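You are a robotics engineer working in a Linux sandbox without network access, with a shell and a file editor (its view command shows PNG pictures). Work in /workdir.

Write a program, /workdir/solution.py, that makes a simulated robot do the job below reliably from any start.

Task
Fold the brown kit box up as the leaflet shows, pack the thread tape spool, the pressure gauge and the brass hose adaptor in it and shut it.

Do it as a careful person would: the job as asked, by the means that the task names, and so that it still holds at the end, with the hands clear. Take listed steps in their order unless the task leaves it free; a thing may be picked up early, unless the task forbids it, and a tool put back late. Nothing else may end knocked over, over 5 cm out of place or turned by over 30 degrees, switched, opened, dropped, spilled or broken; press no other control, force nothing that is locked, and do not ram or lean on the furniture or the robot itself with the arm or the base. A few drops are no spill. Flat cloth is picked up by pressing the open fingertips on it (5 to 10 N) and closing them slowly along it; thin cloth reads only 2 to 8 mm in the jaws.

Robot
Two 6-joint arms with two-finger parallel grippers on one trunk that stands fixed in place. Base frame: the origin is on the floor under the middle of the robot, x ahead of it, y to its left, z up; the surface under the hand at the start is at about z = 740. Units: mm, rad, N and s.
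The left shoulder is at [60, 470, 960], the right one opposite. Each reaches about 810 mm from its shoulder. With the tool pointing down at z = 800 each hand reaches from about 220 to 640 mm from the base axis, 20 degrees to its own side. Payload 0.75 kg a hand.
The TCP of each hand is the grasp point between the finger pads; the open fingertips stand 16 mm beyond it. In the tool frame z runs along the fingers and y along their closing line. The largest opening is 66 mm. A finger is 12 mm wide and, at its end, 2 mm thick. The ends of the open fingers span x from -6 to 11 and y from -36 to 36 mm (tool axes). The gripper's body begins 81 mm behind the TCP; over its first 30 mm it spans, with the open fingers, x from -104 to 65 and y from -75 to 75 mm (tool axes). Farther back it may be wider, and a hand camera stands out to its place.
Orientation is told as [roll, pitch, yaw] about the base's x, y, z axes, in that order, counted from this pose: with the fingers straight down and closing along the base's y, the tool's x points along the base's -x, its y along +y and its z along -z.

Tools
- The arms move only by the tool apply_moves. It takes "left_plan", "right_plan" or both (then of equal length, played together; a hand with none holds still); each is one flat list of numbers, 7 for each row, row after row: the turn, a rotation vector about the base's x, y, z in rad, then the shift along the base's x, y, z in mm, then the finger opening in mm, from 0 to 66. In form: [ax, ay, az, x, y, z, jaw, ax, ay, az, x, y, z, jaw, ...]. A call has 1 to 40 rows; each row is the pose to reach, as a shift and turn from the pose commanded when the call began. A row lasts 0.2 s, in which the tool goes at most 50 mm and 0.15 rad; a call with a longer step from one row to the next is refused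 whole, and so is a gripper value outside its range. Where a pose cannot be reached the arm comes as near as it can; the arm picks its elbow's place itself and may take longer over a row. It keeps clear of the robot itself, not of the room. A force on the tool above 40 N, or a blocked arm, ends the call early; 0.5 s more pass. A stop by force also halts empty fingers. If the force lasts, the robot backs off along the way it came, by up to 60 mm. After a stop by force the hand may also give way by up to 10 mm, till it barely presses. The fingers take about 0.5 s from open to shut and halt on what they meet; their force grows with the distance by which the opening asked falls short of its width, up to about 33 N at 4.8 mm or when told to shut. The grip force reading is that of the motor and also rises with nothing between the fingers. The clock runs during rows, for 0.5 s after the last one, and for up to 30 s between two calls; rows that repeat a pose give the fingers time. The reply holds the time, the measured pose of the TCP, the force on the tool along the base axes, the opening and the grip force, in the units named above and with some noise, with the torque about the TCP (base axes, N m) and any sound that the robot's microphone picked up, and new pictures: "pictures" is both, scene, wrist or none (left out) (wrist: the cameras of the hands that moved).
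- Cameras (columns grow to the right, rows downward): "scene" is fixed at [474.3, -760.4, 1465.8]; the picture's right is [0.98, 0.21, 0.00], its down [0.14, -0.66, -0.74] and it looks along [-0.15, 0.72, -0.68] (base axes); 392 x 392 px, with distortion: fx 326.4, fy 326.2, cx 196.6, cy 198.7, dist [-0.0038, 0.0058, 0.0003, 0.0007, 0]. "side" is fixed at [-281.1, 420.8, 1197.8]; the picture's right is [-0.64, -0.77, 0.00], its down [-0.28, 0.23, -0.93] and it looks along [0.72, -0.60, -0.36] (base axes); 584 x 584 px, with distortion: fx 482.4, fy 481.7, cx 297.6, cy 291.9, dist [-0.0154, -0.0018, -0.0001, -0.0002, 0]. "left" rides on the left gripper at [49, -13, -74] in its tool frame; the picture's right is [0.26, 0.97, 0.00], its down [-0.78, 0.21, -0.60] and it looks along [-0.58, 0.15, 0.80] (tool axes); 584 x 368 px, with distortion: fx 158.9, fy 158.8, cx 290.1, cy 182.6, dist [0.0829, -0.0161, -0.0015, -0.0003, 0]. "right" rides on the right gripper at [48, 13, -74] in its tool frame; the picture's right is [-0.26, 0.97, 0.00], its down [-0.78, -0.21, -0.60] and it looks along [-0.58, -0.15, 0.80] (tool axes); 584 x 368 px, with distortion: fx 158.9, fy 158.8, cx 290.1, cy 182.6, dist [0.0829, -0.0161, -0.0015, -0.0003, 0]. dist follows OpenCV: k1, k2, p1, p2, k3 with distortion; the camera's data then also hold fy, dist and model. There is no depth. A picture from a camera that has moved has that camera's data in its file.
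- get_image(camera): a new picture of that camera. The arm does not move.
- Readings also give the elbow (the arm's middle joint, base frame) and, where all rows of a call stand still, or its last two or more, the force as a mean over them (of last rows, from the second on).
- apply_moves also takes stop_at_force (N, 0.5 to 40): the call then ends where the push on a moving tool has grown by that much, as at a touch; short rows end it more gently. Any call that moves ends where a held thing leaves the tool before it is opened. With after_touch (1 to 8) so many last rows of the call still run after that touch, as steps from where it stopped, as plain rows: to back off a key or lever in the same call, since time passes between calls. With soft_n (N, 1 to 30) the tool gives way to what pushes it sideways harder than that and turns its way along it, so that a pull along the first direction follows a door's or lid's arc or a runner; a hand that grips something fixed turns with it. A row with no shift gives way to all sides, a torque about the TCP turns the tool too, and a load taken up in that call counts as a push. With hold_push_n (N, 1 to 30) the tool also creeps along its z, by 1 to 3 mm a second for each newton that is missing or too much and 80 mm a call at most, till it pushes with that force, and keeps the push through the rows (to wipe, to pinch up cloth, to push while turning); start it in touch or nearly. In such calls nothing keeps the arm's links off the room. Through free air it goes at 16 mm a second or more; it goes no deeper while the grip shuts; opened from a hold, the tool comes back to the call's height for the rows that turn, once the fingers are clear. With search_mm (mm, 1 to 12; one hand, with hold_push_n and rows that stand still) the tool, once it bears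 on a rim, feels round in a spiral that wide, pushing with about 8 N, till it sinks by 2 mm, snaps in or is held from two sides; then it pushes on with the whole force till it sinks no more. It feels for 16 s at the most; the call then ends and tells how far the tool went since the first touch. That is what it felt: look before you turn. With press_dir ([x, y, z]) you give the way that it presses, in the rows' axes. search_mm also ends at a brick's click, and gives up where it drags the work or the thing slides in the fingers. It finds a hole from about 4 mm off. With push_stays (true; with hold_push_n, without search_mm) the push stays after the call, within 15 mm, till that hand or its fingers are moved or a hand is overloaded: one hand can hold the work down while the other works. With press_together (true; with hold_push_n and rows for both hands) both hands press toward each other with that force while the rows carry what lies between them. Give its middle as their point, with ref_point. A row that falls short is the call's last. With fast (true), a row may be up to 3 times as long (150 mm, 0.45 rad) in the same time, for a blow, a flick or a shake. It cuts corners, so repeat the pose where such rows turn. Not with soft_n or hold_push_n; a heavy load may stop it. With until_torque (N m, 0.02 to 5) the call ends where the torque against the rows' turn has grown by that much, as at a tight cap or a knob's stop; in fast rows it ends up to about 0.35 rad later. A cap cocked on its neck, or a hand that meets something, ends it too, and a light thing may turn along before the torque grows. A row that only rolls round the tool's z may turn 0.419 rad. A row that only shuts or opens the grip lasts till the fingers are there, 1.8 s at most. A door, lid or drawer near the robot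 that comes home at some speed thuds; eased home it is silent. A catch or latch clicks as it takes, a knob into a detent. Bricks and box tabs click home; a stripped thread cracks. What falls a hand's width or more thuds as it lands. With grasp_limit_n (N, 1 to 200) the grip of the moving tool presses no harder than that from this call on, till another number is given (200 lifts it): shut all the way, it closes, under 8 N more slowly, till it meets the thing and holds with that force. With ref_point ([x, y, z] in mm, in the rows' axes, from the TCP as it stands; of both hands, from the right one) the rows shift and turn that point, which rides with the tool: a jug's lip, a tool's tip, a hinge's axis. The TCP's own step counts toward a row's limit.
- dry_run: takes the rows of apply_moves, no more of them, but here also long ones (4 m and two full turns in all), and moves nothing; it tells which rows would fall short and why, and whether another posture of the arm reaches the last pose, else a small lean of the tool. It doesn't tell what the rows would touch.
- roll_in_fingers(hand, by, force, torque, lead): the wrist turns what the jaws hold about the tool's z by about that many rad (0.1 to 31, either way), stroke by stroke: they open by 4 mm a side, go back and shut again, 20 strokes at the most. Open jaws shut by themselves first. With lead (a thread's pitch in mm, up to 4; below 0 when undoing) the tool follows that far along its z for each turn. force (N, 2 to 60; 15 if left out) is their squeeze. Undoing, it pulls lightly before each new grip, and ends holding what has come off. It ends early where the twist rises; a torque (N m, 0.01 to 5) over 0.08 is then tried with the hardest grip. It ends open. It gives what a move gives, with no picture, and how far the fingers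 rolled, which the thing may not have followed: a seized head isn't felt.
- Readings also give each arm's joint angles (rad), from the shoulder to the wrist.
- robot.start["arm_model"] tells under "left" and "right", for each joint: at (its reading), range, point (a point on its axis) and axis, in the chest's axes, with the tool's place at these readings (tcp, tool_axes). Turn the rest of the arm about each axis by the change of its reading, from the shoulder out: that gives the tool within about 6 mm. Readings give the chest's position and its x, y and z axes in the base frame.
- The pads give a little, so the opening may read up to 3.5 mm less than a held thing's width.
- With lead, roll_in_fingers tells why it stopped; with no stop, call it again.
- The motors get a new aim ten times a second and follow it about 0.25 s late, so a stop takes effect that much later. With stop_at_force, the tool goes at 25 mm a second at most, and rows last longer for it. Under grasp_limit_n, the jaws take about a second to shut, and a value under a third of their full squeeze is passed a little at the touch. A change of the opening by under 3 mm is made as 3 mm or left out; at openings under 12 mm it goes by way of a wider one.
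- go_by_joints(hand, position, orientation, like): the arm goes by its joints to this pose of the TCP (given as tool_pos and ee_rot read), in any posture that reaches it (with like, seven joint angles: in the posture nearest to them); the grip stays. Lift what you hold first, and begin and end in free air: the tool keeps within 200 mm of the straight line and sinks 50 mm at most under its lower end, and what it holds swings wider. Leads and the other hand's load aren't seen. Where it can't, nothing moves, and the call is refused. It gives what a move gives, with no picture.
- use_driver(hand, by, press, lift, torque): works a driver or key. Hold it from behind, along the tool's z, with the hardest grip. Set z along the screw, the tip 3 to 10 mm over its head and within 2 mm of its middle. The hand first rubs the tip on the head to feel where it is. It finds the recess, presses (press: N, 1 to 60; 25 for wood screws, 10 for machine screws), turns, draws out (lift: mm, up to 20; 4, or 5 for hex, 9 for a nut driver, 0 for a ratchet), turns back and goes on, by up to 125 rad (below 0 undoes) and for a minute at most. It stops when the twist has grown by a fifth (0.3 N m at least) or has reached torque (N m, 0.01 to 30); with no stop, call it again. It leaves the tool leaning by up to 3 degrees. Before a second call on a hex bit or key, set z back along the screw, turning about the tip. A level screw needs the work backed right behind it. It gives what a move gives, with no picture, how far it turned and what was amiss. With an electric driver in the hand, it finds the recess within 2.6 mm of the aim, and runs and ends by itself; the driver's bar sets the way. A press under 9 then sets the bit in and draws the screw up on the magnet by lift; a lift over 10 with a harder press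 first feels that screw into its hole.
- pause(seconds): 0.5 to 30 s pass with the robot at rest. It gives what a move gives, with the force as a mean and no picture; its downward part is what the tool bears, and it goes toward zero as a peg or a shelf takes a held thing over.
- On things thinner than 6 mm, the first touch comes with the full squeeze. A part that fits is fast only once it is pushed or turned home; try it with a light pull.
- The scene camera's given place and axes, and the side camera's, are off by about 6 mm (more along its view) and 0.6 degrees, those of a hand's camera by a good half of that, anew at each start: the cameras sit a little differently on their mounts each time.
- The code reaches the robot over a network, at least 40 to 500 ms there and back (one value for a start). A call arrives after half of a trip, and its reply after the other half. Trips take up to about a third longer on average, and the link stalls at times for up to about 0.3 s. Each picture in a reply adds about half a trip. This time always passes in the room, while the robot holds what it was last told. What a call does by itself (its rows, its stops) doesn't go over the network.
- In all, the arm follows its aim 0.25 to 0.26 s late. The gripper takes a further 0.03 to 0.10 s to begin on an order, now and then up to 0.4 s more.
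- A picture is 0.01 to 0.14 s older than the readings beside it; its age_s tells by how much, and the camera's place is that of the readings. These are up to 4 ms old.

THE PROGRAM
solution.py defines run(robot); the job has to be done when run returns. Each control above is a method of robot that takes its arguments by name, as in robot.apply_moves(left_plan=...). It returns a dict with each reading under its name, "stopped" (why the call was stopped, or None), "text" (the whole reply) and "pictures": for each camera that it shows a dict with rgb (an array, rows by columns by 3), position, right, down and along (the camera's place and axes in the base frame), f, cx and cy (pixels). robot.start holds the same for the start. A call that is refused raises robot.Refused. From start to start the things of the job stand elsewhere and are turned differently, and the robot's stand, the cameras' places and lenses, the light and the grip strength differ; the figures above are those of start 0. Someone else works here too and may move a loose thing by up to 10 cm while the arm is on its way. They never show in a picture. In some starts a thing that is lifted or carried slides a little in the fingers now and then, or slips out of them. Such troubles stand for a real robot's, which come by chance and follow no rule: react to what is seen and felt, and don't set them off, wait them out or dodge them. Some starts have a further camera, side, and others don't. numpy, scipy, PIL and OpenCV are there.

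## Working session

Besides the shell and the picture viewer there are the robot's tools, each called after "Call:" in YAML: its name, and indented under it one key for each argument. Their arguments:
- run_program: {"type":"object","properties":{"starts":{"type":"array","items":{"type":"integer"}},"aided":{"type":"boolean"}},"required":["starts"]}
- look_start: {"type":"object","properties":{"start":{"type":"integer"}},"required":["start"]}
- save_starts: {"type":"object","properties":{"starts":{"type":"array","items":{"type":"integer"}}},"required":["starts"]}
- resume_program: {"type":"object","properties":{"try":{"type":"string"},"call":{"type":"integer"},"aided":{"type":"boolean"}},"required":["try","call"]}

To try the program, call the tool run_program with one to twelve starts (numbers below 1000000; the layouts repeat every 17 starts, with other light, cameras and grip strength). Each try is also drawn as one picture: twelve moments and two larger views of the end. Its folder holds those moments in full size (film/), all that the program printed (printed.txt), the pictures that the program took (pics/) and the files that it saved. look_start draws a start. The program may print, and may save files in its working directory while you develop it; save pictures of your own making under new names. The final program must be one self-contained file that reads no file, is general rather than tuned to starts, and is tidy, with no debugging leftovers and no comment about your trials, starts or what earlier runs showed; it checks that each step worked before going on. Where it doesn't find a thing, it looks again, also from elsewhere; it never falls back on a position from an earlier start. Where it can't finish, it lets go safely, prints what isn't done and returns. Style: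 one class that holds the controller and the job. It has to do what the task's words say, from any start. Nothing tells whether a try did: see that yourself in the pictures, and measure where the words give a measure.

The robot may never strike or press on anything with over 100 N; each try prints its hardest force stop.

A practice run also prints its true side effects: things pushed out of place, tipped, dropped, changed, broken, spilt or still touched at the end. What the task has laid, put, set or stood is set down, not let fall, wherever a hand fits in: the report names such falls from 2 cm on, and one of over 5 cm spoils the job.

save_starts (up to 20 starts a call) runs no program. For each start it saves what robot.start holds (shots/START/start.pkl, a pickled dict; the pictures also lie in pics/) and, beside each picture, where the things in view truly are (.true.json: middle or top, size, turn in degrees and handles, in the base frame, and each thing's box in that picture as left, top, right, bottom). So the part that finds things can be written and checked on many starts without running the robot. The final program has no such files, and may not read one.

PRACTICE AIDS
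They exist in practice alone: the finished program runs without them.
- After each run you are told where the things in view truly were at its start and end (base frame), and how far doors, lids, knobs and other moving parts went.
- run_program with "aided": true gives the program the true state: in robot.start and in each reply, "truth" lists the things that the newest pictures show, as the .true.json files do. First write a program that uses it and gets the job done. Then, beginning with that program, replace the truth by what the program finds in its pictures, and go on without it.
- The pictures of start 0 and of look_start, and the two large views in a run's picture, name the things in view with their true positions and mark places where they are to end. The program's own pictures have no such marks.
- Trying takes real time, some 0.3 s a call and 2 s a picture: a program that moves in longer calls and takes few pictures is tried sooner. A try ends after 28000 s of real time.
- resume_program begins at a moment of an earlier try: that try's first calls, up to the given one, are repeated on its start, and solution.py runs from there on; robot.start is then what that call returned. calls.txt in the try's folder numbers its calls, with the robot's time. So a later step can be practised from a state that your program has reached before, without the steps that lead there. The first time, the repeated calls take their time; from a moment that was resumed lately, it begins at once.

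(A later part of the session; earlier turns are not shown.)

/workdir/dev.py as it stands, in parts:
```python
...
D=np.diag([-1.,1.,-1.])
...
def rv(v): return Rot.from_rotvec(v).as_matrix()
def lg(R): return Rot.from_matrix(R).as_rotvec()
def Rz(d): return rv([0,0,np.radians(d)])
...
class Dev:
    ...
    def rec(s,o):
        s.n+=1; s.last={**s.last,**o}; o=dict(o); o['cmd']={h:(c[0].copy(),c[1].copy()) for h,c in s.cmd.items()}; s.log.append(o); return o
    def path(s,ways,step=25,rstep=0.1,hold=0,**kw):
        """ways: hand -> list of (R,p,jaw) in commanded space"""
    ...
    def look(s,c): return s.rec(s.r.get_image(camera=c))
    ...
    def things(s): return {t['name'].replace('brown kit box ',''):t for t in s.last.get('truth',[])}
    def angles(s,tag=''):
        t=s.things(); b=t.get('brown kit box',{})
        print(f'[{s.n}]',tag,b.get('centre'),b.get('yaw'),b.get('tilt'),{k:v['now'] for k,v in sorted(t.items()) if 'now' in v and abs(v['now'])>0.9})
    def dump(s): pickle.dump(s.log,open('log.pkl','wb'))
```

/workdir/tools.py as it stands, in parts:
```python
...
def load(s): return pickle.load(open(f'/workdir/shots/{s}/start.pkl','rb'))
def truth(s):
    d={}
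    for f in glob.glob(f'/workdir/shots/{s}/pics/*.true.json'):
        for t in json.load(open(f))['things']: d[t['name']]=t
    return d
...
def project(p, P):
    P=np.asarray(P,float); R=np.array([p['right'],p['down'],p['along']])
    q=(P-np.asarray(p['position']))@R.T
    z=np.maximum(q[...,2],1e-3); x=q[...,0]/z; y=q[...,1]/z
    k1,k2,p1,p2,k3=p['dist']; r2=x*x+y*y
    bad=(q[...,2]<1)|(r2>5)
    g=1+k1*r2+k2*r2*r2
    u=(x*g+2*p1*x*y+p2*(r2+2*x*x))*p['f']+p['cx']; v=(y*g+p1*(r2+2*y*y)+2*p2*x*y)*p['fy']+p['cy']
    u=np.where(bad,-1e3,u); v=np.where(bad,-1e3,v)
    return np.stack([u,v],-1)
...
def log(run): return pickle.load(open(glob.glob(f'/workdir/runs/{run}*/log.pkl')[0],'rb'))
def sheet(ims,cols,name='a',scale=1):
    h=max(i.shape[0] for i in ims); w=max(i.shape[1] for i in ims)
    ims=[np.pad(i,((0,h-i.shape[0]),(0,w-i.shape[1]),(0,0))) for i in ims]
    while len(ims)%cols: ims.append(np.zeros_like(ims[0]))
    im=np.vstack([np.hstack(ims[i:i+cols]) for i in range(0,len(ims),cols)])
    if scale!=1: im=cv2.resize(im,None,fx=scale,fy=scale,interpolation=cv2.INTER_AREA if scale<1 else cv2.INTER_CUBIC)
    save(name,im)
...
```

View /workdir/v/a.png

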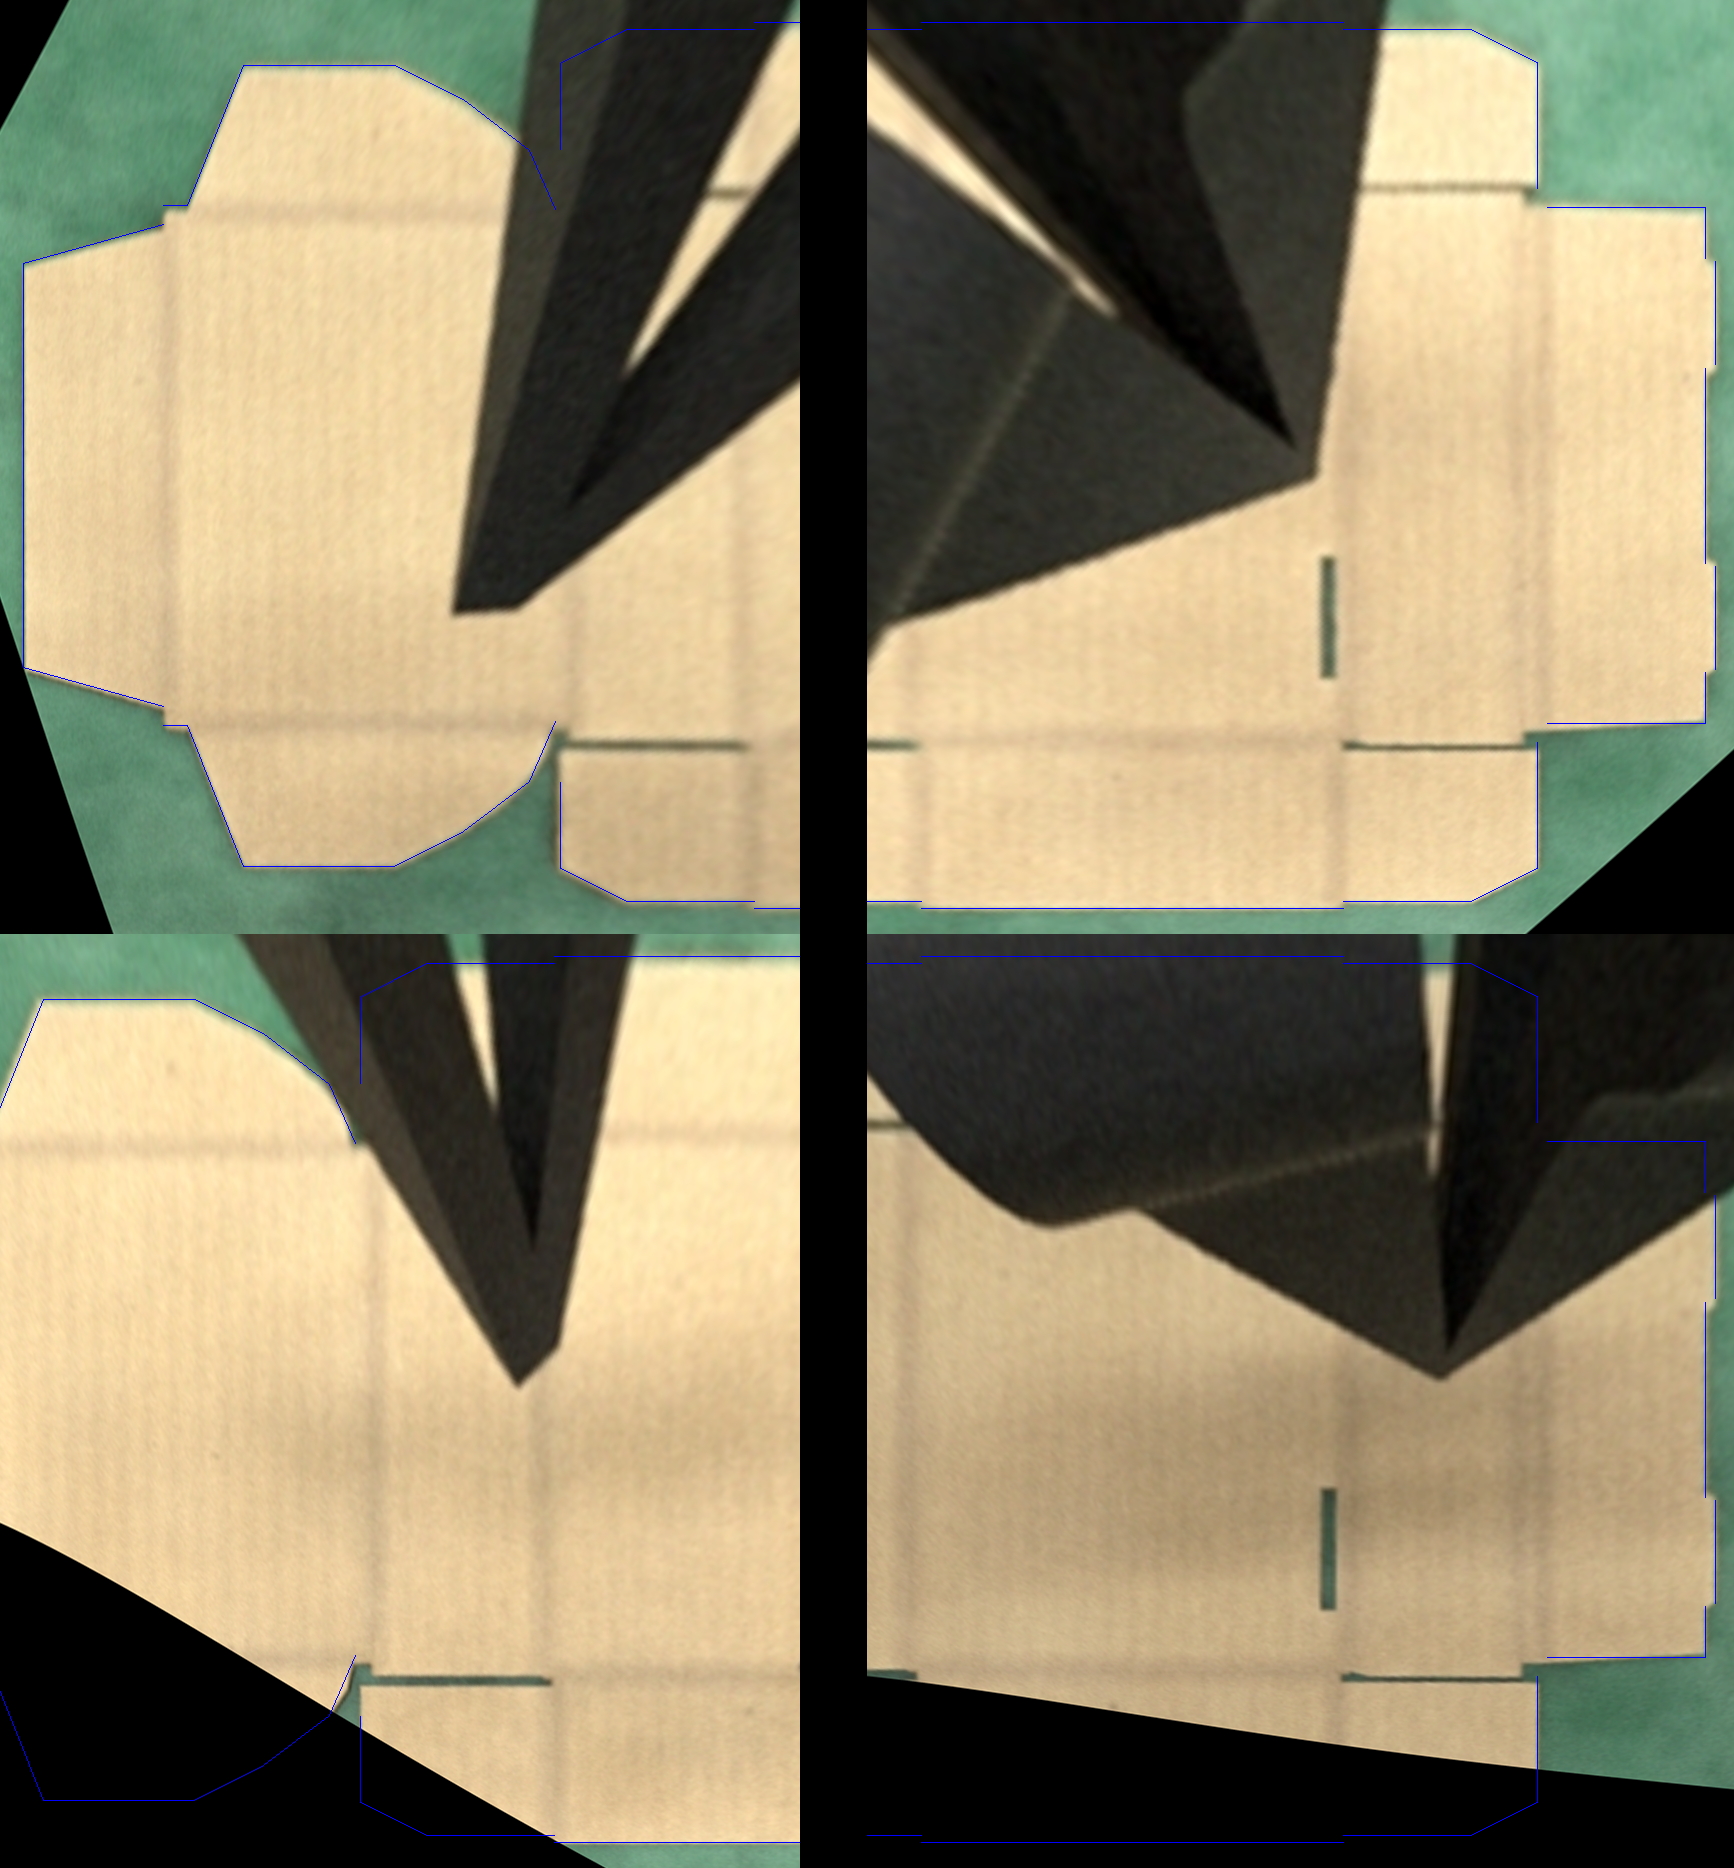

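```bash
cd /workdir
cat > box.py <<'E'
import numpy as np, cv2
from dev import rv, lg, Rz, rpy
from tools import project
def sym(h): return h+[(-x,y) for x,y in h[::-1]]
P={ # name: parent, hinge point, axis, outline
 'base':(None,(0,0),(1,0),sym([(81.5,66.6),(81.5,-66.6)])),
 'front':('base',(0,-66.6),(-1,0),sym([(81.5,-66.6),(81.5,-117.5)])),
 'top':('front',(0,-117.5),(-1,0),sym([(79.5,-117.5),(79.5,-124.4)])),
 'inner':('top',(0,-124.4),(-1,0),sym([(79.3,-124.4),(77,-171.9)])),
 'back':('base',(0,66.6),(1,0),sym([(80.3,117.7),(80.3,66.6)])),
 'lid':('back',(0,117.7),(1,0),sym([(77.5,240.6),(77.5,117.7)])),
 'flap':('lid',(0,240.6),(1,0),sym([(60.5,282.6),(72.3,240.6)])),
}
for n,s in (('R',1),('L',-1)):
    m=lambda h:[(s*x,y) for x,y in h][::s]
    P['side'+n]=('base',(s*81.5,0),(0,-s),m([(81.5,63.3),(132.9,63.3),(132.9,-63.3),(81.5,-63.3)]))
    P['earF'+n]=('side'+n,(0,-63.3),(-1,0),m([(83.1,-63.3),(130.9,-63.3),(130.9,-101.4),(121,-121.4),(83.1,-121.4)]))
    P['earB'+n]=('side'+n,(0,63.3),(1,0),m([(83.1,121.4),(121,121.4),(130.9,101.4),(130.9,63.3),(83.1,63.3)]))
    P['wing'+n]=('lid',(s*77.3,0),(0,-s),m([(77.3,233.5),(120.1,216.8),(120.1,171.2),(109.8,150.7),(94.7,130.8),(77.3,122.5)]))
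NAMES=list(P); TRUE={'front':'front wall','top':'wall top','inner':'inner wall','back':'back wall','lid':'lid','flap':'lid flap'}
for n,w in (('R','right'),('L','left')): TRUE.update({'side'+n:w+' side','earF'+n:w+' front ear','earB'+n:w+' back ear','wing'+n:w+' lid wing'})
def frames(ang):
    F={}
    for n,(par,o,a,_) in P.items():
        if par is None: F[n]=(np.eye(3),np.zeros(3)); continue
        R=rv(np.array([*a,0.])*np.radians(ang.get(n,0))); o=np.array([*o,0.]); Rp,tp=F[par]
        F[n]=(Rp@R,Rp@(o-R@o)+tp)
    return F
_p=[];_n=[];_i=[]
for i,n in enumerate(NAMES):
    h=np.array(P[n][3],float)
    for a,b in zip(h,np.roll(h,-1,0)):
        l=np.linalg.norm(b-a); k=max(1,int((l-3)/3.5)); t=(b-a)/l
        for u in 2+(l-4)*(np.arange(k)+.5)/k: _p.append([*(a+t*u),0]); _n.append([-t[1],t[0],0]); _i.append(i)
EP,EN,EI=np.array(_p),np.array(_n),np.array(_i)
def depth(F,eye,X,grow=0):
    """for rays eye->X the parameter at which each panel is hit (inf if missed)"""
    out=np.full((len(NAMES),len(X)),np.inf)
    for i,n in enumerate(NAMES):
        R,t=F[n]; e=(eye-t)@R; d=(X-eye)@R; s=-e[2]/np.where(abs(d[:,2])<1e-9,1e-9,d[:,2]); q=e[:2]+d[:,:2]*s[:,None]
        h=np.array(P[n][3],float); T=np.roll(h,-1,0)-h; N=np.c_[-T[:,1],T[:,0]]/np.linalg.norm(T,axis=1)[:,None]
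        ins=((q@N.T-(h*N).sum(1))<grow).all(1)&(s>0); out[i,ins]=s[ins]
    return out
def outline(ang,eye):
    F=frames(ang); R=np.array([F[n][0] for n in NAMES])[EI]; t=np.array([F[n][1] for n in NAMES])[EI]
    X=np.einsum('nij,nj->ni',R,EP)+t; N=np.einsum('nij,nj->ni',R,EN); Z=R[:,:,2]
    v=eye-X; up=np.sign((v*Z).sum(1)); face=(v*N).sum(1)>0
    X=X+Z*(up*np.where(face,0,1.4))[:,None]; T=np.cross(N,Z)
    o=np.cross(T,v); o/=np.linalg.norm(o,axis=1)[:,None]; o*=np.sign((o*N).sum(1))[:,None]
    free=np.isinf(depth(F,eye,X+o*5)).all(0)&np.isinf(depth(F,eye,X+o*2.5)).all(0)
    return X,T,o,free
def edges(pic,X,T,O,rng):
    uv=project(pic,X); t=project(pic,X+T)-uv; n=np.c_[-t[:,1],t[:,0]]; n/=np.linalg.norm(n,axis=1)[:,None]+1e-9
    n*=np.sign(((project(pic,X+O)-uv)*n).sum(1))[:,None]
    s=np.arange(-rng-3,rng+3.01,.5); g=(uv[:,None]+n[:,None]*s[None,:,None]).astype(np.float32)
    pr=cv2.remap(pic['rgb'].astype(np.float32),g[...,0],g[...,1],cv2.INTER_LINEAR)
    inn=pr[:,:-12]; out=pr[:,12:]; gr=pr[:,4:-8,0]-pr[:,8:-4,0]
    ok=(out[...,1]>out[...,0]*1.15)&(out[...,1]>35)&(inn[...,0]>inn[...,1]*1.0)&(inn[...,0]>inn[...,2]*1.2)&(inn[...,0]>70)
    sc=gr*ok; k=np.clip(sc.argmax(1),1,sc.shape[1]-2); i=np.arange(len(k)); good=sc[i,k]>15
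    a,b,c=gr[i,k-1],gr[i,k],gr[i,k+1]; d=np.clip((a-c)/(2*(a-2*b+c)-1e-6),-1,1)
    return uv+n*(s[6:-6][k]+d*.5)[:,None],n,good
def locate(pic,R,t,ang={},rngs=(25,15,8,4,3,2,2)):
    """box pose (R,t) in the frame in which the picture's camera is told"""
    R0,t0=R,t; x=np.zeros(6); c=np.array(pic['position'])
    pose=lambda x:(rv(x[:3])@R0,rv(x[:3])@(t0-c)+c+x[3:])
    for rng in rngs:
        R,t=pose(x); X,T,O,free=outline(ang,(c-t)@R); X,T,O=X[free],T[free],O[free]
        m,n,g=edges(pic,X@R.T+t,T@R.T,O@R.T,rng); X,m,n=X[g],m[g],n[g]
        def f(x): R,t=pose(x); return ((project(pic,X@R.T+t)-m)*n).sum(1)
        for it in range(3):
            r=f(x); h=np.array([1e-4]*3+[1e-2]*3); J=np.array([(f(x+np.eye(6)[k]*h[k])-r)/h[k] for k in range(6)]).T
            sg=max(.4,rng/5); w=1/(1+(r/sg)**2)/sg**2/4; Pr=np.diag([1/.04**2]*3+[1/8**2]*3)
            x=x-np.linalg.solve(J.T@(J*w[:,None])+Pr,J.T@(w*r)+Pr@x)
    return *pose(x),int((abs(f(x))<1).sum())
def draw(pic,R,t,ang,k=1):
    im=cv2.resize(pic['rgb'],None,fx=k,fy=k,interpolation=cv2.INTER_CUBIC); X,T,O,free=outline(ang,(np.array(pic['position'])-t)@R)
    for (u,v),f in zip(project(pic,X@R.T+t),free): cv2.circle(im,(int((u+.5)*k),int((v+.5)*k)),1 if k>1 else 0,(255,0,0) if f else (0,0,255),-1)
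    return im
E
cat >> dev.py <<'E'
def lean(az,tilt,roll=0):
    """tool pointing down and towards azimuth az (deg), tilt from vertical; roll 0: hand camera underneath"""
    return Rz(az)@rv([0,-np.radians(tilt),0])@D@Rz(roll)
class BoxDev(Dev):
    def __init__(s,robot):
        super().__init__(robot); b=s.things().get('brown kit box'); s.ang={}
        if b: s.B={h:(Rz(b['yaw']),np.array([*b['centre'][:2],741.4])) for h in ('left','right')}
    def sync(s):
        import box
        t=s.things()
        for k,n in box.TRUE.items():
            if n in t: s.ang[k]=t[n]['now']
    def see(s,h,o=None):
        import box
        o=o or s.look(h); s.sync(); R,t,n=box.locate(o['pictures'][h],*s.B[h],s.ang); print('   see',h,n,t,np.degrees(lg(R)))
        if n>40: s.B[h]=(R,t)
    def w(s,h,Rb,tip,jaw=None,pt=(0,0,16)):
        R,t=s.B[h]; Rw=R@Rb; return Rw,R@np.array(tip,float)+t-Rw@np.array(pt,float),jaw
    def tip(s,h,pt=(0,0,16)):
        R,t=s.B[h]; Rw,p=s.pose(h); return (p+Rw@np.array(pt,float)-t)@R
    def to(s,h,Rb,tips,jaw=None,pt=(0,0,16),**kw):
        o=s.path({h:[s.w(h,Rb,t,jaw,pt) for t in np.atleast_2d(tips)]},**kw); print(f'[{s.n}]',h,'want',np.atleast_2d(tips)[-1],'tip',s.tip(h,pt),'F',np.array(s.last[h+'_force'])@s.B[h][0],'jaw',s.last[h+'_opening']); return o
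E
cat > solution.py <<'E'
import sys,os; sys.path.insert(0,'/workdir')
from dev import *
def run(robot):
    d=BoxDev(robot)
    try:
        RL=lean(-70,35); RR=lean(20,25)
        d.to('right',lean(60,0),[-130,-200,200])
        d.to('left',RL,[30,50,80],0,step=40); d.see('left'); d.to('left',RL,[30,50,20]); d.to('left',RL,[30,50,-10],step=10)
        d.to('right',RR,[[-150,-100,100],[-145,-30,50]],0,step=40); d.see('right')
        d.to('right',RR,[-145,-30,15]); d.to('right',RR,[-145,-30,-5],step=5); d.see('right')
        d.to('right',RR,[-125,-30,-3],step=5); d.look('side'); d.angles('edge')
        for a in (10,20,35):
            d.to('right',RR,[-81.5-44*np.cos(np.radians(a)),-30,51*np.sin(np.radians(a))+2],step=4); d.look('side'); d.angles(a)
        for x in (-95,-75,-55,-40):
            d.to('right',RR,[x,-30,28],step=8); d.look('side'); d.angles(x)
            if x>-80: d.to('right',RR,[-125,-30,28],step=15,hold=3); d.look('side'); d.angles('released')
        d.rec(robot.pause(seconds=10)); d.look('side'); d.angles('later')
    finally: d.dump()
E
```

```text
(no output)
```

Call:
run_program:
  starts: [9]
  aided: true

```text
start 9: the program ran to its end; ended at 54 s after 34 calls; force stops 0; side effects: kit box is still touched; picture: runs/003_start9/film.png
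truly, at the start (base frame, mm): brown kit box middle [432.0, 16.0, 741.0], turned -5.0 degrees; thread tape spool middle [454.0, -380.0, 749.0], turned 156.0 degrees; brown kit box inside top [432.0, 17.0, 743.0], turned -5.0 degrees; pressure gauge middle [481.0, -247.0, 750.0], turned -133.0 degrees; brass hose adaptor middle [342.0, -387.0, 751.0], turned -171.0 degrees; brown kit box left side middle [325.0, 26.0, 741.0], turned to -0.0 degrees (shut 90.0, open 0.0); brown kit box left front ear middle [317.0, -66.0, 741.0], turned to -0.0 degrees (shut 90.0, open 0.0); brown kit box left back ear middle [334.0, 117.0, 741.0], turned to 0.0 degrees (shut 90.0, open 0.0); brown kit box front wall middle [423.0, -76.0, 741.0], turned to -0.0 degrees (shut 90.0, open 0.0); brown kit box inner wall middle [418.0, -133.0, 741.0], turned to -0.0 degrees (shut 90.0, open 0.0); brown kit box back wall middle [441.0, 108.0, 741.0], turned to -0.0 degrees (shut 90.0, open 0.0); brown kit box wall top middle [421.0, -105.0, 741.0], turned to -0.0 degrees (shut 90.0, open 0.0); brown kit box left lid wing middle [354.0, 206.0, 741.0], turned to 0.0 degrees (shut 90.0, open 0.0); brown kit box lid middle [449.0, 194.0, 741.0], turned to -0.0 degrees (shut 90.0, open 0.0); brown kit box right side middle [539.0, 6.0, 741.0], turned to -0.0 degrees (shut 90.0, open 0.0); brown kit box right front ear middle [530.0, -86.0, 741.0], turned to -0.0 degrees (shut 90.0, open 0.0)
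truly, at the end (base frame, mm): brown kit box middle [437.0, 11.0, 741.0], turned -5.0 degrees; thread tape spool middle [454.0, -380.0, 749.0], turned 156.0 degrees; brown kit box inside top [437.0, 13.0, 743.0], turned -5.0 degrees; pressure gauge middle [481.0, -247.0, 750.0], turned -133.0 degrees; brass hose adaptor middle [342.0, -387.0, 751.0], turned -171.0 degrees; brown kit box back wall middle [445.0, 103.0, 741.0], turned to 0.1 degrees (shut 90.0, open 0.0); brown kit box left side middle [330.0, 21.0, 742.0], turned to 0.0 degrees (shut 90.0, open 0.0); brown kit box left front ear middle [322.0, -71.0, 742.0], turned to 0.0 degrees (shut 90.0, open 0.0); brown kit box right back ear middle [552.0, 93.0, 742.0], turned to 0.1 degrees (shut 90.0, open 0.0); brown kit box right side middle [544.0, 1.0, 742.0], turned to 0.1 degrees (shut 90.0, open 0.0); brown kit box lid middle [453.0, 190.0, 742.0], turned to -0.1 degrees (shut 90.0, open 0.0); brown kit box left back ear middle [339.0, 112.0, 742.0], turned to 0.1 degrees (shut 90.0, open 0.0); brown kit box right lid wing middle [549.0, 184.0, 742.0], turned to 0.0 degrees (shut 90.0, open 0.0); brown kit box front wall middle [428.0, -81.0, 742.0], turned to -0.0 degrees (shut 90.0, open 0.0); brown kit box wall top middle [426.0, -109.0, 742.0], turned to -0.0 degrees (shut 90.0, open 0.0); brown kit box left lid wing middle [358.0, 201.0, 742.0], turned to -0.0 degrees (shut 90.0, open 0.0)
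truly, parts that move: brown kit box left side turns from 90 (shut) to 0 (open) degrees: -0 at the start, -0 to -0 on the way, 0 at the end; brown kit box left front ear turns from 90 (shut) to 0 (open) degrees: -0 at the start, -0 to -0 on the way, 0 at the end; brown kit box left back ear turns from 90 (shut) to 0 (open) degrees: 0 at the start, 0 to 0.1 on the way, 0.1 at the end; brown kit box front wall turns from 90 (shut) to 0 (open) degrees: -0 at the start, -0 to -0 on the way, -0 at the end; brown kit box inner wall turns from 90 (shut) to 0 (open) degrees: -0 at the start, -0 to -0 on the way, -0 at the end; brown kit box back wall turns from 90 (shut) to 0 (open) degrees: -0 at the start, -0 to 0.1 on the way, 0.1 at the end; brown kit box wall top turns from 90 (shut) to 0 (open) degrees: -0 at the start, -0 to -0 on the way, -0 at the end; brown kit box left lid wing turns from 90 (shut) to 0 (open) degrees: 0 at the start, 0 to 0 on the way, -0 at the end
[1] right want [-130 -200  200] tip [-129.6 -202.2  198.9] F [-3.7 -4.6 -1.9] jaw 66.0
[2] left want [30 50 80] tip [22.9 54.  80.8] F [-7.3  3.8  1.9] jaw 0.0
   see left 144 [435.3  20.9 748.8] [-1.7  0.4 -4.6]
[4] left want [30 50 20] tip [25.3 49.5 27.4] F [ 2.4 -1.1  2.2] jaw 0.0
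[5] left want [ 30  50 -10] tip [27.  48.9  4.2] F [-7.7  4.4 13.6] jaw 0.0
[6] right want [-145  -30   50] tip [-142.7  -36.7   47.5] F [-0.3 -6.7  1.3] jaw 0.0
   see right 194 [426.9  17.7 744.9] [ 2.4  1.1 -6.7]
[8] right want [-145  -30   15] tip [-141.7  -34.5   14.5] F [-0.9 -2.5  2.4] jaw 0.0
[9] right want [-145  -30   -5] tip [-141.5  -35.3   -0.9] F [-3.8 -7.4 14. ] jaw 0.0
   see right 154 [427.5  15.9 744. ] [ 2.3  1.3 -6.8]
[11] right want [-125  -30   -3] tip [-142.   -33.8   -0.8] F [-10.8 -14.2  17.7] jaw 0.0
[12] edge [436.0, 12.0, 741.0] -5.0 0 {}
[13] right want [-124.8  -30.    10.9] tip [-126.2  -38.2    0.4] F [ 0.3  0.1 -3.4] jaw 0.0
[14] 10 [436.0, 12.0, 741.0] -5.0 0 {}
[15] right want [-122.8  -30.    19.4] tip [-125.9  -40.3    3.4] F [ 0.2 -0.6 -5.6] jaw 0.0
[16] 20 [436.0, 12.0, 741.0] -5.0 0 {}
[17] right want [-117.5  -30.    31.3] tip [-120.3  -40.    15.2] F [-0.7 -0.2 -3.9] jaw 0.0
[18] 35 [436.0, 12.0, 741.0] -5.0 0 {}
[19] right want [-95 -30  28] tip [-96.8 -35.3  25.1] F [-2.  -7.2  1.7] jaw 0.0
[20] -95 [436.0, 12.0, 741.0] -5.0 0 {}
[21] right want [-75 -30  28] tip [-76.5 -35.6  25.2] F [-2.4 -7.6  1.3] jaw 0.0
[22] -75 [436.0, 12.0, 741.0] -5.0 0 {}
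[23] right want [-125  -30   28] tip [-123.5  -36.3   15.8] F [ 2.   6.7 -5.1] jaw 0.0
[24] released [436.0, 12.0, 741.0] -5.0 0 {}
[25] right want [-55 -30  28] tip [-56.7 -36.1  24.6] F [-3.  -6.5  2.4] jaw 0.0
[26] -55 [437.0, 11.0, 741.0] -5.0 0 {}
[27] right want [-125  -30   28] tip [-122.1  -37.2   17.4] F [ 1.7  6.8 -4.1] jaw 0.0
[28] released [437.0, 11.0, 741.0] -5.0 0 {}
[29] right want [-40 -30  28] tip [-41.2 -35.7  24.1] F [-3.4 -6.9  2.3] jaw 0.0
[30] -40 [437.0, 11.0, 741.0] -5.0 0 {}
[31] right want [-125  -30   28] tip [-122.4  -36.1   15.8] F [ 1.9  7.6 -4.8] jaw 0.0
[32] released [437.0, 11.0, 741.0] -5.0 0 {}
[34] later [437.0, 11.0, 741.0] -5.0 0 {}
```

```bash
cd /workdir; cat > kin.py <<'E'
import numpy as np
from dev import rv, lg, rpy
J6=[0,1,3,4,5,6]
class Kin:
    def __init__(s,start,h):
        m=start['arm_model'][h]; C=np.array(start['chest axes']).T; c=np.array(start['chest position'])
        s.at=np.array(m['at'])[J6]; s.pt=np.array(m['point'])[J6]@C.T+c; s.ax=np.array(m['axis'])[J6]@C.T; s.ax/=np.linalg.norm(s.ax,axis=1)[:,None]
        u,_,v=np.linalg.svd(C@np.array(m['tool_axes']).T); s.R=u@v; s.p=C@np.array(m['tcp'])+c; s.rng=np.array(m['range'])[J6]
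    def fk(s,q,jac=False):
        R=np.eye(3); t=np.zeros(3); A=[];Pt=[]
        for a,p,d in zip(s.ax,s.pt,q-s.at):
            A.append(R@a); Pt.append(R@p+t); Q=rv(a*d); t=t+R@(p-Q@p); R=R@Q
        p=R@s.p+t; R=R@s.R
        if not jac: return R,p
        A=np.array(A); return R,p,np.vstack([np.cross(A,p-np.array(Pt)).T,A.T]),np.array(Pt)
    def ik(s,R,p,q):
        q=np.array(q,float)
        for i in range(60):
            Rq,pq,J,_=s.fk(q,True); e=np.r_[p-pq,lg(R@Rq.T)*200]; J=J*np.array([1,1,1,200,200,200])[:,None]
            if np.linalg.norm(e)<.01: break
            d=np.linalg.solve(J.T@J+np.eye(6)*4,J.T@e); q+=d*min(1,.3/abs(d).max())
        return q
def joints(o,h): return np.array(o[h+'_joint angles'])[J6]
E
cat > an.py <<'E'
from tools import *
from kin import *
import sys
L=log(sys.argv[1]); np.set_printoptions(precision=1,suppress=True,linewidth=220)
for h in ('left','right'):
    K=Kin(L[0],h); qp=joints(L[0],h); print(h)
    for i,o in enumerate(L[1:],1):
        if h+'_tool_pos' not in o: continue
        q=joints(o,h)
        if abs(q-qp).max()<.002: continue
        R,p,J,_=K.fk(q,True); qc=K.ik(*o['cmd'][h],q)
        tau=J.T@np.r_[np.array(o[h+'_force'])/1000,o[h+'_ft_torque']]
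        print(i,'fk',p-o[h+'_tool_pos'],'dq',np.round((q-qp)*1000).astype(int),'lag',np.round((qc-q)*1000).astype(int),'tau',np.round(tau*100).astype(int)); qp=q
E
python3 an.py 002; python3 an.py 003 | tail -22
```

```text
left
1 fk [0.4 0.2 0.4] dq [0 0 0 2 2 0] lag [ 2  1 -1 -3 -2  1] tau [ 29  72 133   9  98   0]
2 fk [-0.4 -0.2 -0. ] dq [ -202    24   405    24  -454 -1066] lag [  7  14   2 -26 -17   4] tau [  40 -132  -95   16  -13    9]
3 fk [-0.5 -0.1 -0.3] dq [   0   91  117    4 -206  -11] lag [  7  20 -12 -30 -11  15] tau [   2 -133 -113   -2  -27    4]
4 fk [-0.4  0.1 -0. ] dq [-72 -84  92 -20   0 793] lag [ -2   1 -21  -9   9  14] tau [  42    4 -277   13 -208   -8]
5 fk [-0.4 -0.2  0.4] dq [  -52  -337   554    23  -188 -1620] lag [  8  -9  21 -34 -52  22] tau [  22    2 -228   24 -140    8]
6 fk [ 0.5 -0.2  0.4] dq [-116  158 -194   -7   29 -112] lag [ 10  10  -1 -27 -42  20] tau [-20  32 234   9 139  14]
7 fk [-0.1  0.1 -0.6] dq [  65   82 -138  -12   72 -616] lag [ 13   0  10 -15 -59   6] tau [ 32  87 291  11 168   8]
8 fk [-0.4  0.1 -0.1] dq [-323 -662  492   14  145 1044] lag [ 15 -10  33 -28 -46  37] tau [  12  -15 -202   -4 -132  -12]
9 fk [-0.5 -0.1 -0.1] dq [ 0 -2  2  0  1  0] lag [ 15  -8  31 -28 -47  37] tau [  -1    4 -187   -6 -133   -7]
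11 fk [ 0.  -0.8  0.6] dq [ 0 -5  3  0 -3  0] lag [ 15  -3  28 -28 -44  37] tau [   7  -24 -205   -5 -108   -9]
12 fk [ 0.1 -0.2  0.2] dq [-2  0  2  0  0  2] lag [ 17  -3  26 -28 -44  35] tau [  13   -4 -176   -1 -103   -7]
14 fk [-0.1  0.1  0.3] dq [ 0 -2  2  0  0  0] lag [ 17  -1  24 -28 -44  35] tau [   7  -11 -138   -7  -78  -11]
15 fk [-0.4  0.2 -0.1] dq [0 0 2 0 0 0] lag [ 17  -1  22 -28 -44  35] tau [  16  -41 -186    5  -94   -6]
20 fk [-0.1  0.1  0.1] dq [ 0 -1  0  0  2  0] lag [ 17   0  22 -28 -46  35] tau [  6  25 100   4  42   1]
25 fk [ 0.1 -0.   0.2] dq [ 0  1 -2  0  0  0] lag [ 17  -1  24 -28 -46  35] tau [16 11 28  5  5 -2]
right
1 fk [-0.5 -0.5 -0.4] dq [ 157 -129  222    0 -103  157] lag [ 6 -8  7  0 -6  9] tau [   9   12 -175   -4 -112  -10]
2 fk [-0.7  0.2 -0.4] dq [ 2 -1  3  0 -2  2] lag [ 4 -7  4  0 -4  7] tau [  -8   12 -181  -13 -119   -9]
4 fk [-0.9 -0.1 -0.3] dq [ 0 -2  2  0  0  2] lag [ 4 -5  2  0 -4  5] tau [ -13  -15 -146  -17  -82  -11]
7 fk [-0.5 -0.3  0.1] dq [ 0 -2  2  0 -2  0] lag [ 4 -3  0  0 -2  5] tau [ -2  42 -61  -3 -59  -5]
9 fk [0.2 0.2 1. ] dq [ 488  766 -931    3  164 -372] lag [  6   8 -23  -3  12  -6] tau [ 24  86 253  19 179  11]
10 fk [-0.1 -0.5 -0.7] dq [   0   93   96    0 -202   -5] lag [  6  12 -16  -3  14  -1] tau [ -14 -111  -80    2   -9   11]
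11 fk [-0.2  0.1 -0.2] dq [ -17   14 -115  -13  120  841] lag [ -7   2 -16  11   4   1] tau [  2 116 301  -3 200  -9]
12 fk [-0.9 -0.3 -0.4] dq [   42  -220   428    27  -188 -1517] lag [ 13 -23  -1 -18  -6  10] tau [ -18   37 -220    1 -165    8]
13 fk [-0.5  0.2  0.2] dq [-108  139 -208    0   54 -113] lag [  9   5 -19 -18  -1  10] tau [-33  20 230  -3 162   8]
14 fk [-0.5  0.   0.9] dq [  45  117 -216    6  110 -647] lag [ 15  -8   2 -24 -20  10] tau [-52 129 306 -15 196   9]
15 fk [-0.4  0.2 -0. ] dq [   7   46   42  -16 -119 1392] lag [  7   8 -15  -7  12  14] tau [ -7 -73 -15   1  19  -4]
16 fk [-0.3 -1.  -0.5] dq [ 5  7  0 -7  9 14] lag [ 11   8 -28  -8  15  14] tau [-29  55 224 -12 166  -8]
17 fk [ 0.2 -0.4  0. ] dq [ 2  0 -9 -2  1  2] lag [ 10   7 -29  -6  16  12] tau [-52 124 278 -29 176 -10]
18 fk [-0.1 -0.8 -0.1] dq [ 0  2 -9  0  6  0] lag [ 10   4 -23  -4   9   9] tau [-21  55 267 -18 192  -9]
19 fk [-0.5  0.2  0.4] dq [ 2  0 -2  0  0  0] lag [  8   2 -15  -3   6   6] tau [-22  51 261 -17 188 -11]
20 fk [-0.2  0.1  0.3] dq [  0  55   4   0 -74   0] lag [  8  27 -13  -3  -8   7] tau [  -1 -189 -256    0 -125    4]
21 fk [-0.6 -0.4 -0.2] dq [ 0  0  2  0 -1  0] lag [ 0  5 -4  0 -1  2] tau [  30 -325 -336    6 -132    0]
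22 fk [-0.5 -0.4 -0.3] dq [ 0  0  0  0 -2  0] lag [ 0  9 -4  0 -3  2] tau [-35  43 188 -10 128  -2]
24 fk [-0.2  0.   0.3] dq [ 0  0 -2  0  0  0] lag [  0  17  -3  -1 -10   2] tau [ -29 -131  146   -5  173    0]
26 fk [-0.4  0.1 -0.2] dq [ 0  2 -2  0  0  0] lag [  0  23  -1  -1 -17   2] tau [  13 -301  129    7  238    1]
30 fk [-0.5  0.2 -0.5] dq [  0 -45  -2   0  80   0] lag [  0 -22  -8   0   1   2] tau [  8 224 108   7 -11  -1]
11 fk [-1.1 -0.4 -0.7] dq [0 2 0 0 0 0] lag [  7  27  -3   9 -44 -17] tau [  36 -547 -131   39   91    7]
13 fk [-0.1 -0.6 -0.1] dq [ 0  0 -2  2 -2  0] lag [  7  27  -1   7 -42 -17] tau [   4 -445  -56   26   86   12]
23 fk [ 0.1 -0.6  0.5] dq [ 0  0 -2  0  0  0] lag [  7  27   1   7 -42 -17] tau [  41 -556 -194   49   64    6]
29 fk [-0.5 -0.2 -0.6] dq [0 2 0 0 0 0] lag [  7  25   1   7 -42 -17] tau [  43 -582 -223   60   60   10]
right
1 fk [-0.1 -0.1  0. ] dq [ 661   95  -70    7  -39 -288] lag [ 8  3 -7 -7  2  0] tau [ 15  67 223  18 112   9]
2 fk [-0.1 -0.1  0.3] dq [ 0  1 -5 -2  4 -1] lag [ 8  2 -2 -5 -2  1] tau [-23  22 184  -2 106   9]
6 fk [-0.2  0.3  0.6] dq [ 356  529 -194 -576 -489 1434] lag [  0   5 -23  28   2 -21] tau [-100   30  196    6  121   -1]
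8 fk [-0.9  0.1 -0.2] dq [  6  63  -5 -21 -70  89] lag [ -1   1  -8  22 -10 -15] tau [ -3 -58  49   2  52  -3]
9 fk [-0.2 -0.3 -0.5] dq [  1  35   0 -33 -26  40] lag [  0  12 -15  27 -17 -19] tau [  42 -487    5   -9  156  -15]
11 fk [ 0.3 -0.6 -0.2] dq [ -7  -3   2  18  -9 -41] lag [-39  19 -32  29 -16 -36] tau [ 260 -514  214   76  242   -3]
13 fk [0.4 0.1 0.1] dq [-35   0  -6  14  -2 -25] lag [ -5 -13 -22  34   8 -36] tau [ -7 160  73  15  -5   5]
15 fk [-0.1 -0.  -0.3] dq [ -1  -7   0  15  16 -21] lag [ -9 -24 -22  33   6 -36] tau [ -8 282 153  28   5   3]
17 fk [ 0.1 -0.2 -0.2] dq [-13 -23  -5  21  19 -37] lag [ -8 -23 -22  31   6 -34] tau [ 39 197 109  27  -2   1]
19 fk [ 0.  -0.6 -0.6] dq [-47  -2 -31  16  -7 -55] lag [ -6   2 -22  29   1 -34] tau [-63  58 240  25 142   5]
21 fk [ 0.4 -0.4  0. ] dq [-42  14 -28  17  -8 -58] lag [ -4   5 -26  31   7 -31] tau [-61  79 257  26 143   6]
23 fk [-0.1 -0.6 -0.7] dq [ 98 -10  56 -41  12 129] lag [ -1 -23 -11  29   6 -25] tau [  32  121 -133   -7 -120   -1]
25 fk [-0.2  0.   0.1] dq [-136   29  -91   62  -12 -185] lag [ -5   6 -28  31   8 -32] tau [-25  12 199  22 127   3]
27 fk [0.  0.4 0.6] dq [133 -35  91 -59  14 180] lag [  2 -17 -11  26   4 -20] tau [  55   70 -160  -12 -128   -6]
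29 fk [-0.5 -0.3 -0.4] dq [-163   53 -122   79  -14 -225] lag [ -4   4 -28  29  11 -31] tau [-24  17 208  22 127   4]
31 fk [-0.1 -0.1  0.2] dq [164 -47 118 -79  14 225] lag [  1 -23  -7  26   4 -20] tau [  61   77 -183  -14 -148   -4]
33 fk [-0.4 -0.1 -0.1] dq [ 2 -4  4 -2  0  2] lag [ -1 -19 -11  28   4 -22] tau [ 40  86 -96  -7 -92  -8]
```

```bash
cd /workdir; cat > solution.py <<'E'
import sys,os; sys.path.insert(0,'/workdir')
from dev import *
from kin import *
def run(robot):
    d=BoxDev(robot); rng=np.random.default_rng(int(abs(robot.start['left_tool_pos'][0])*10))
    try:
        K={h:Kin(robot.start,h) for h in ('left','right')}
        for h in K: d.cmd[h]=(D,d.cmd[h][1])
        for k in range(4):
            q0={h:K[h].ik(lean(-s*rng.uniform(20,50),rng.uniform(0,40),rng.uniform(-60,60)),np.array([rng.uniform(330,430),s*rng.uniform(170,250),rng.uniform(860,900)]),joints(d.last,h)) for h,s in (('left',1),('right',-1))}
            d.path({h:[(*K[h].fk(q0[h]),0)] for h in K},step=40,rstep=.14)
            for i in range(10):
                ways={}
                n=rng.choice([1,3,6])
                for h in K:
                    qa=K[h].ik(*d.cmd[h],q0[h]); qb=q0[h]+rng.choice([-1,1],6)*rng.uniform(.01,.05,6)*[1,1,1,2,1,2]
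                    ways[h]=[(*K[h].fk(qa+(qb-qa)*t),0) for t in np.arange(1,n+1)/n]
                d.path(ways,step=45,rstep=.14)
                if i%5==0: d.rec(robot.pause(seconds=1))
        d.rec(robot.pause(seconds=5))
    finally: d.dump()
E
```

```text
(no output)
```

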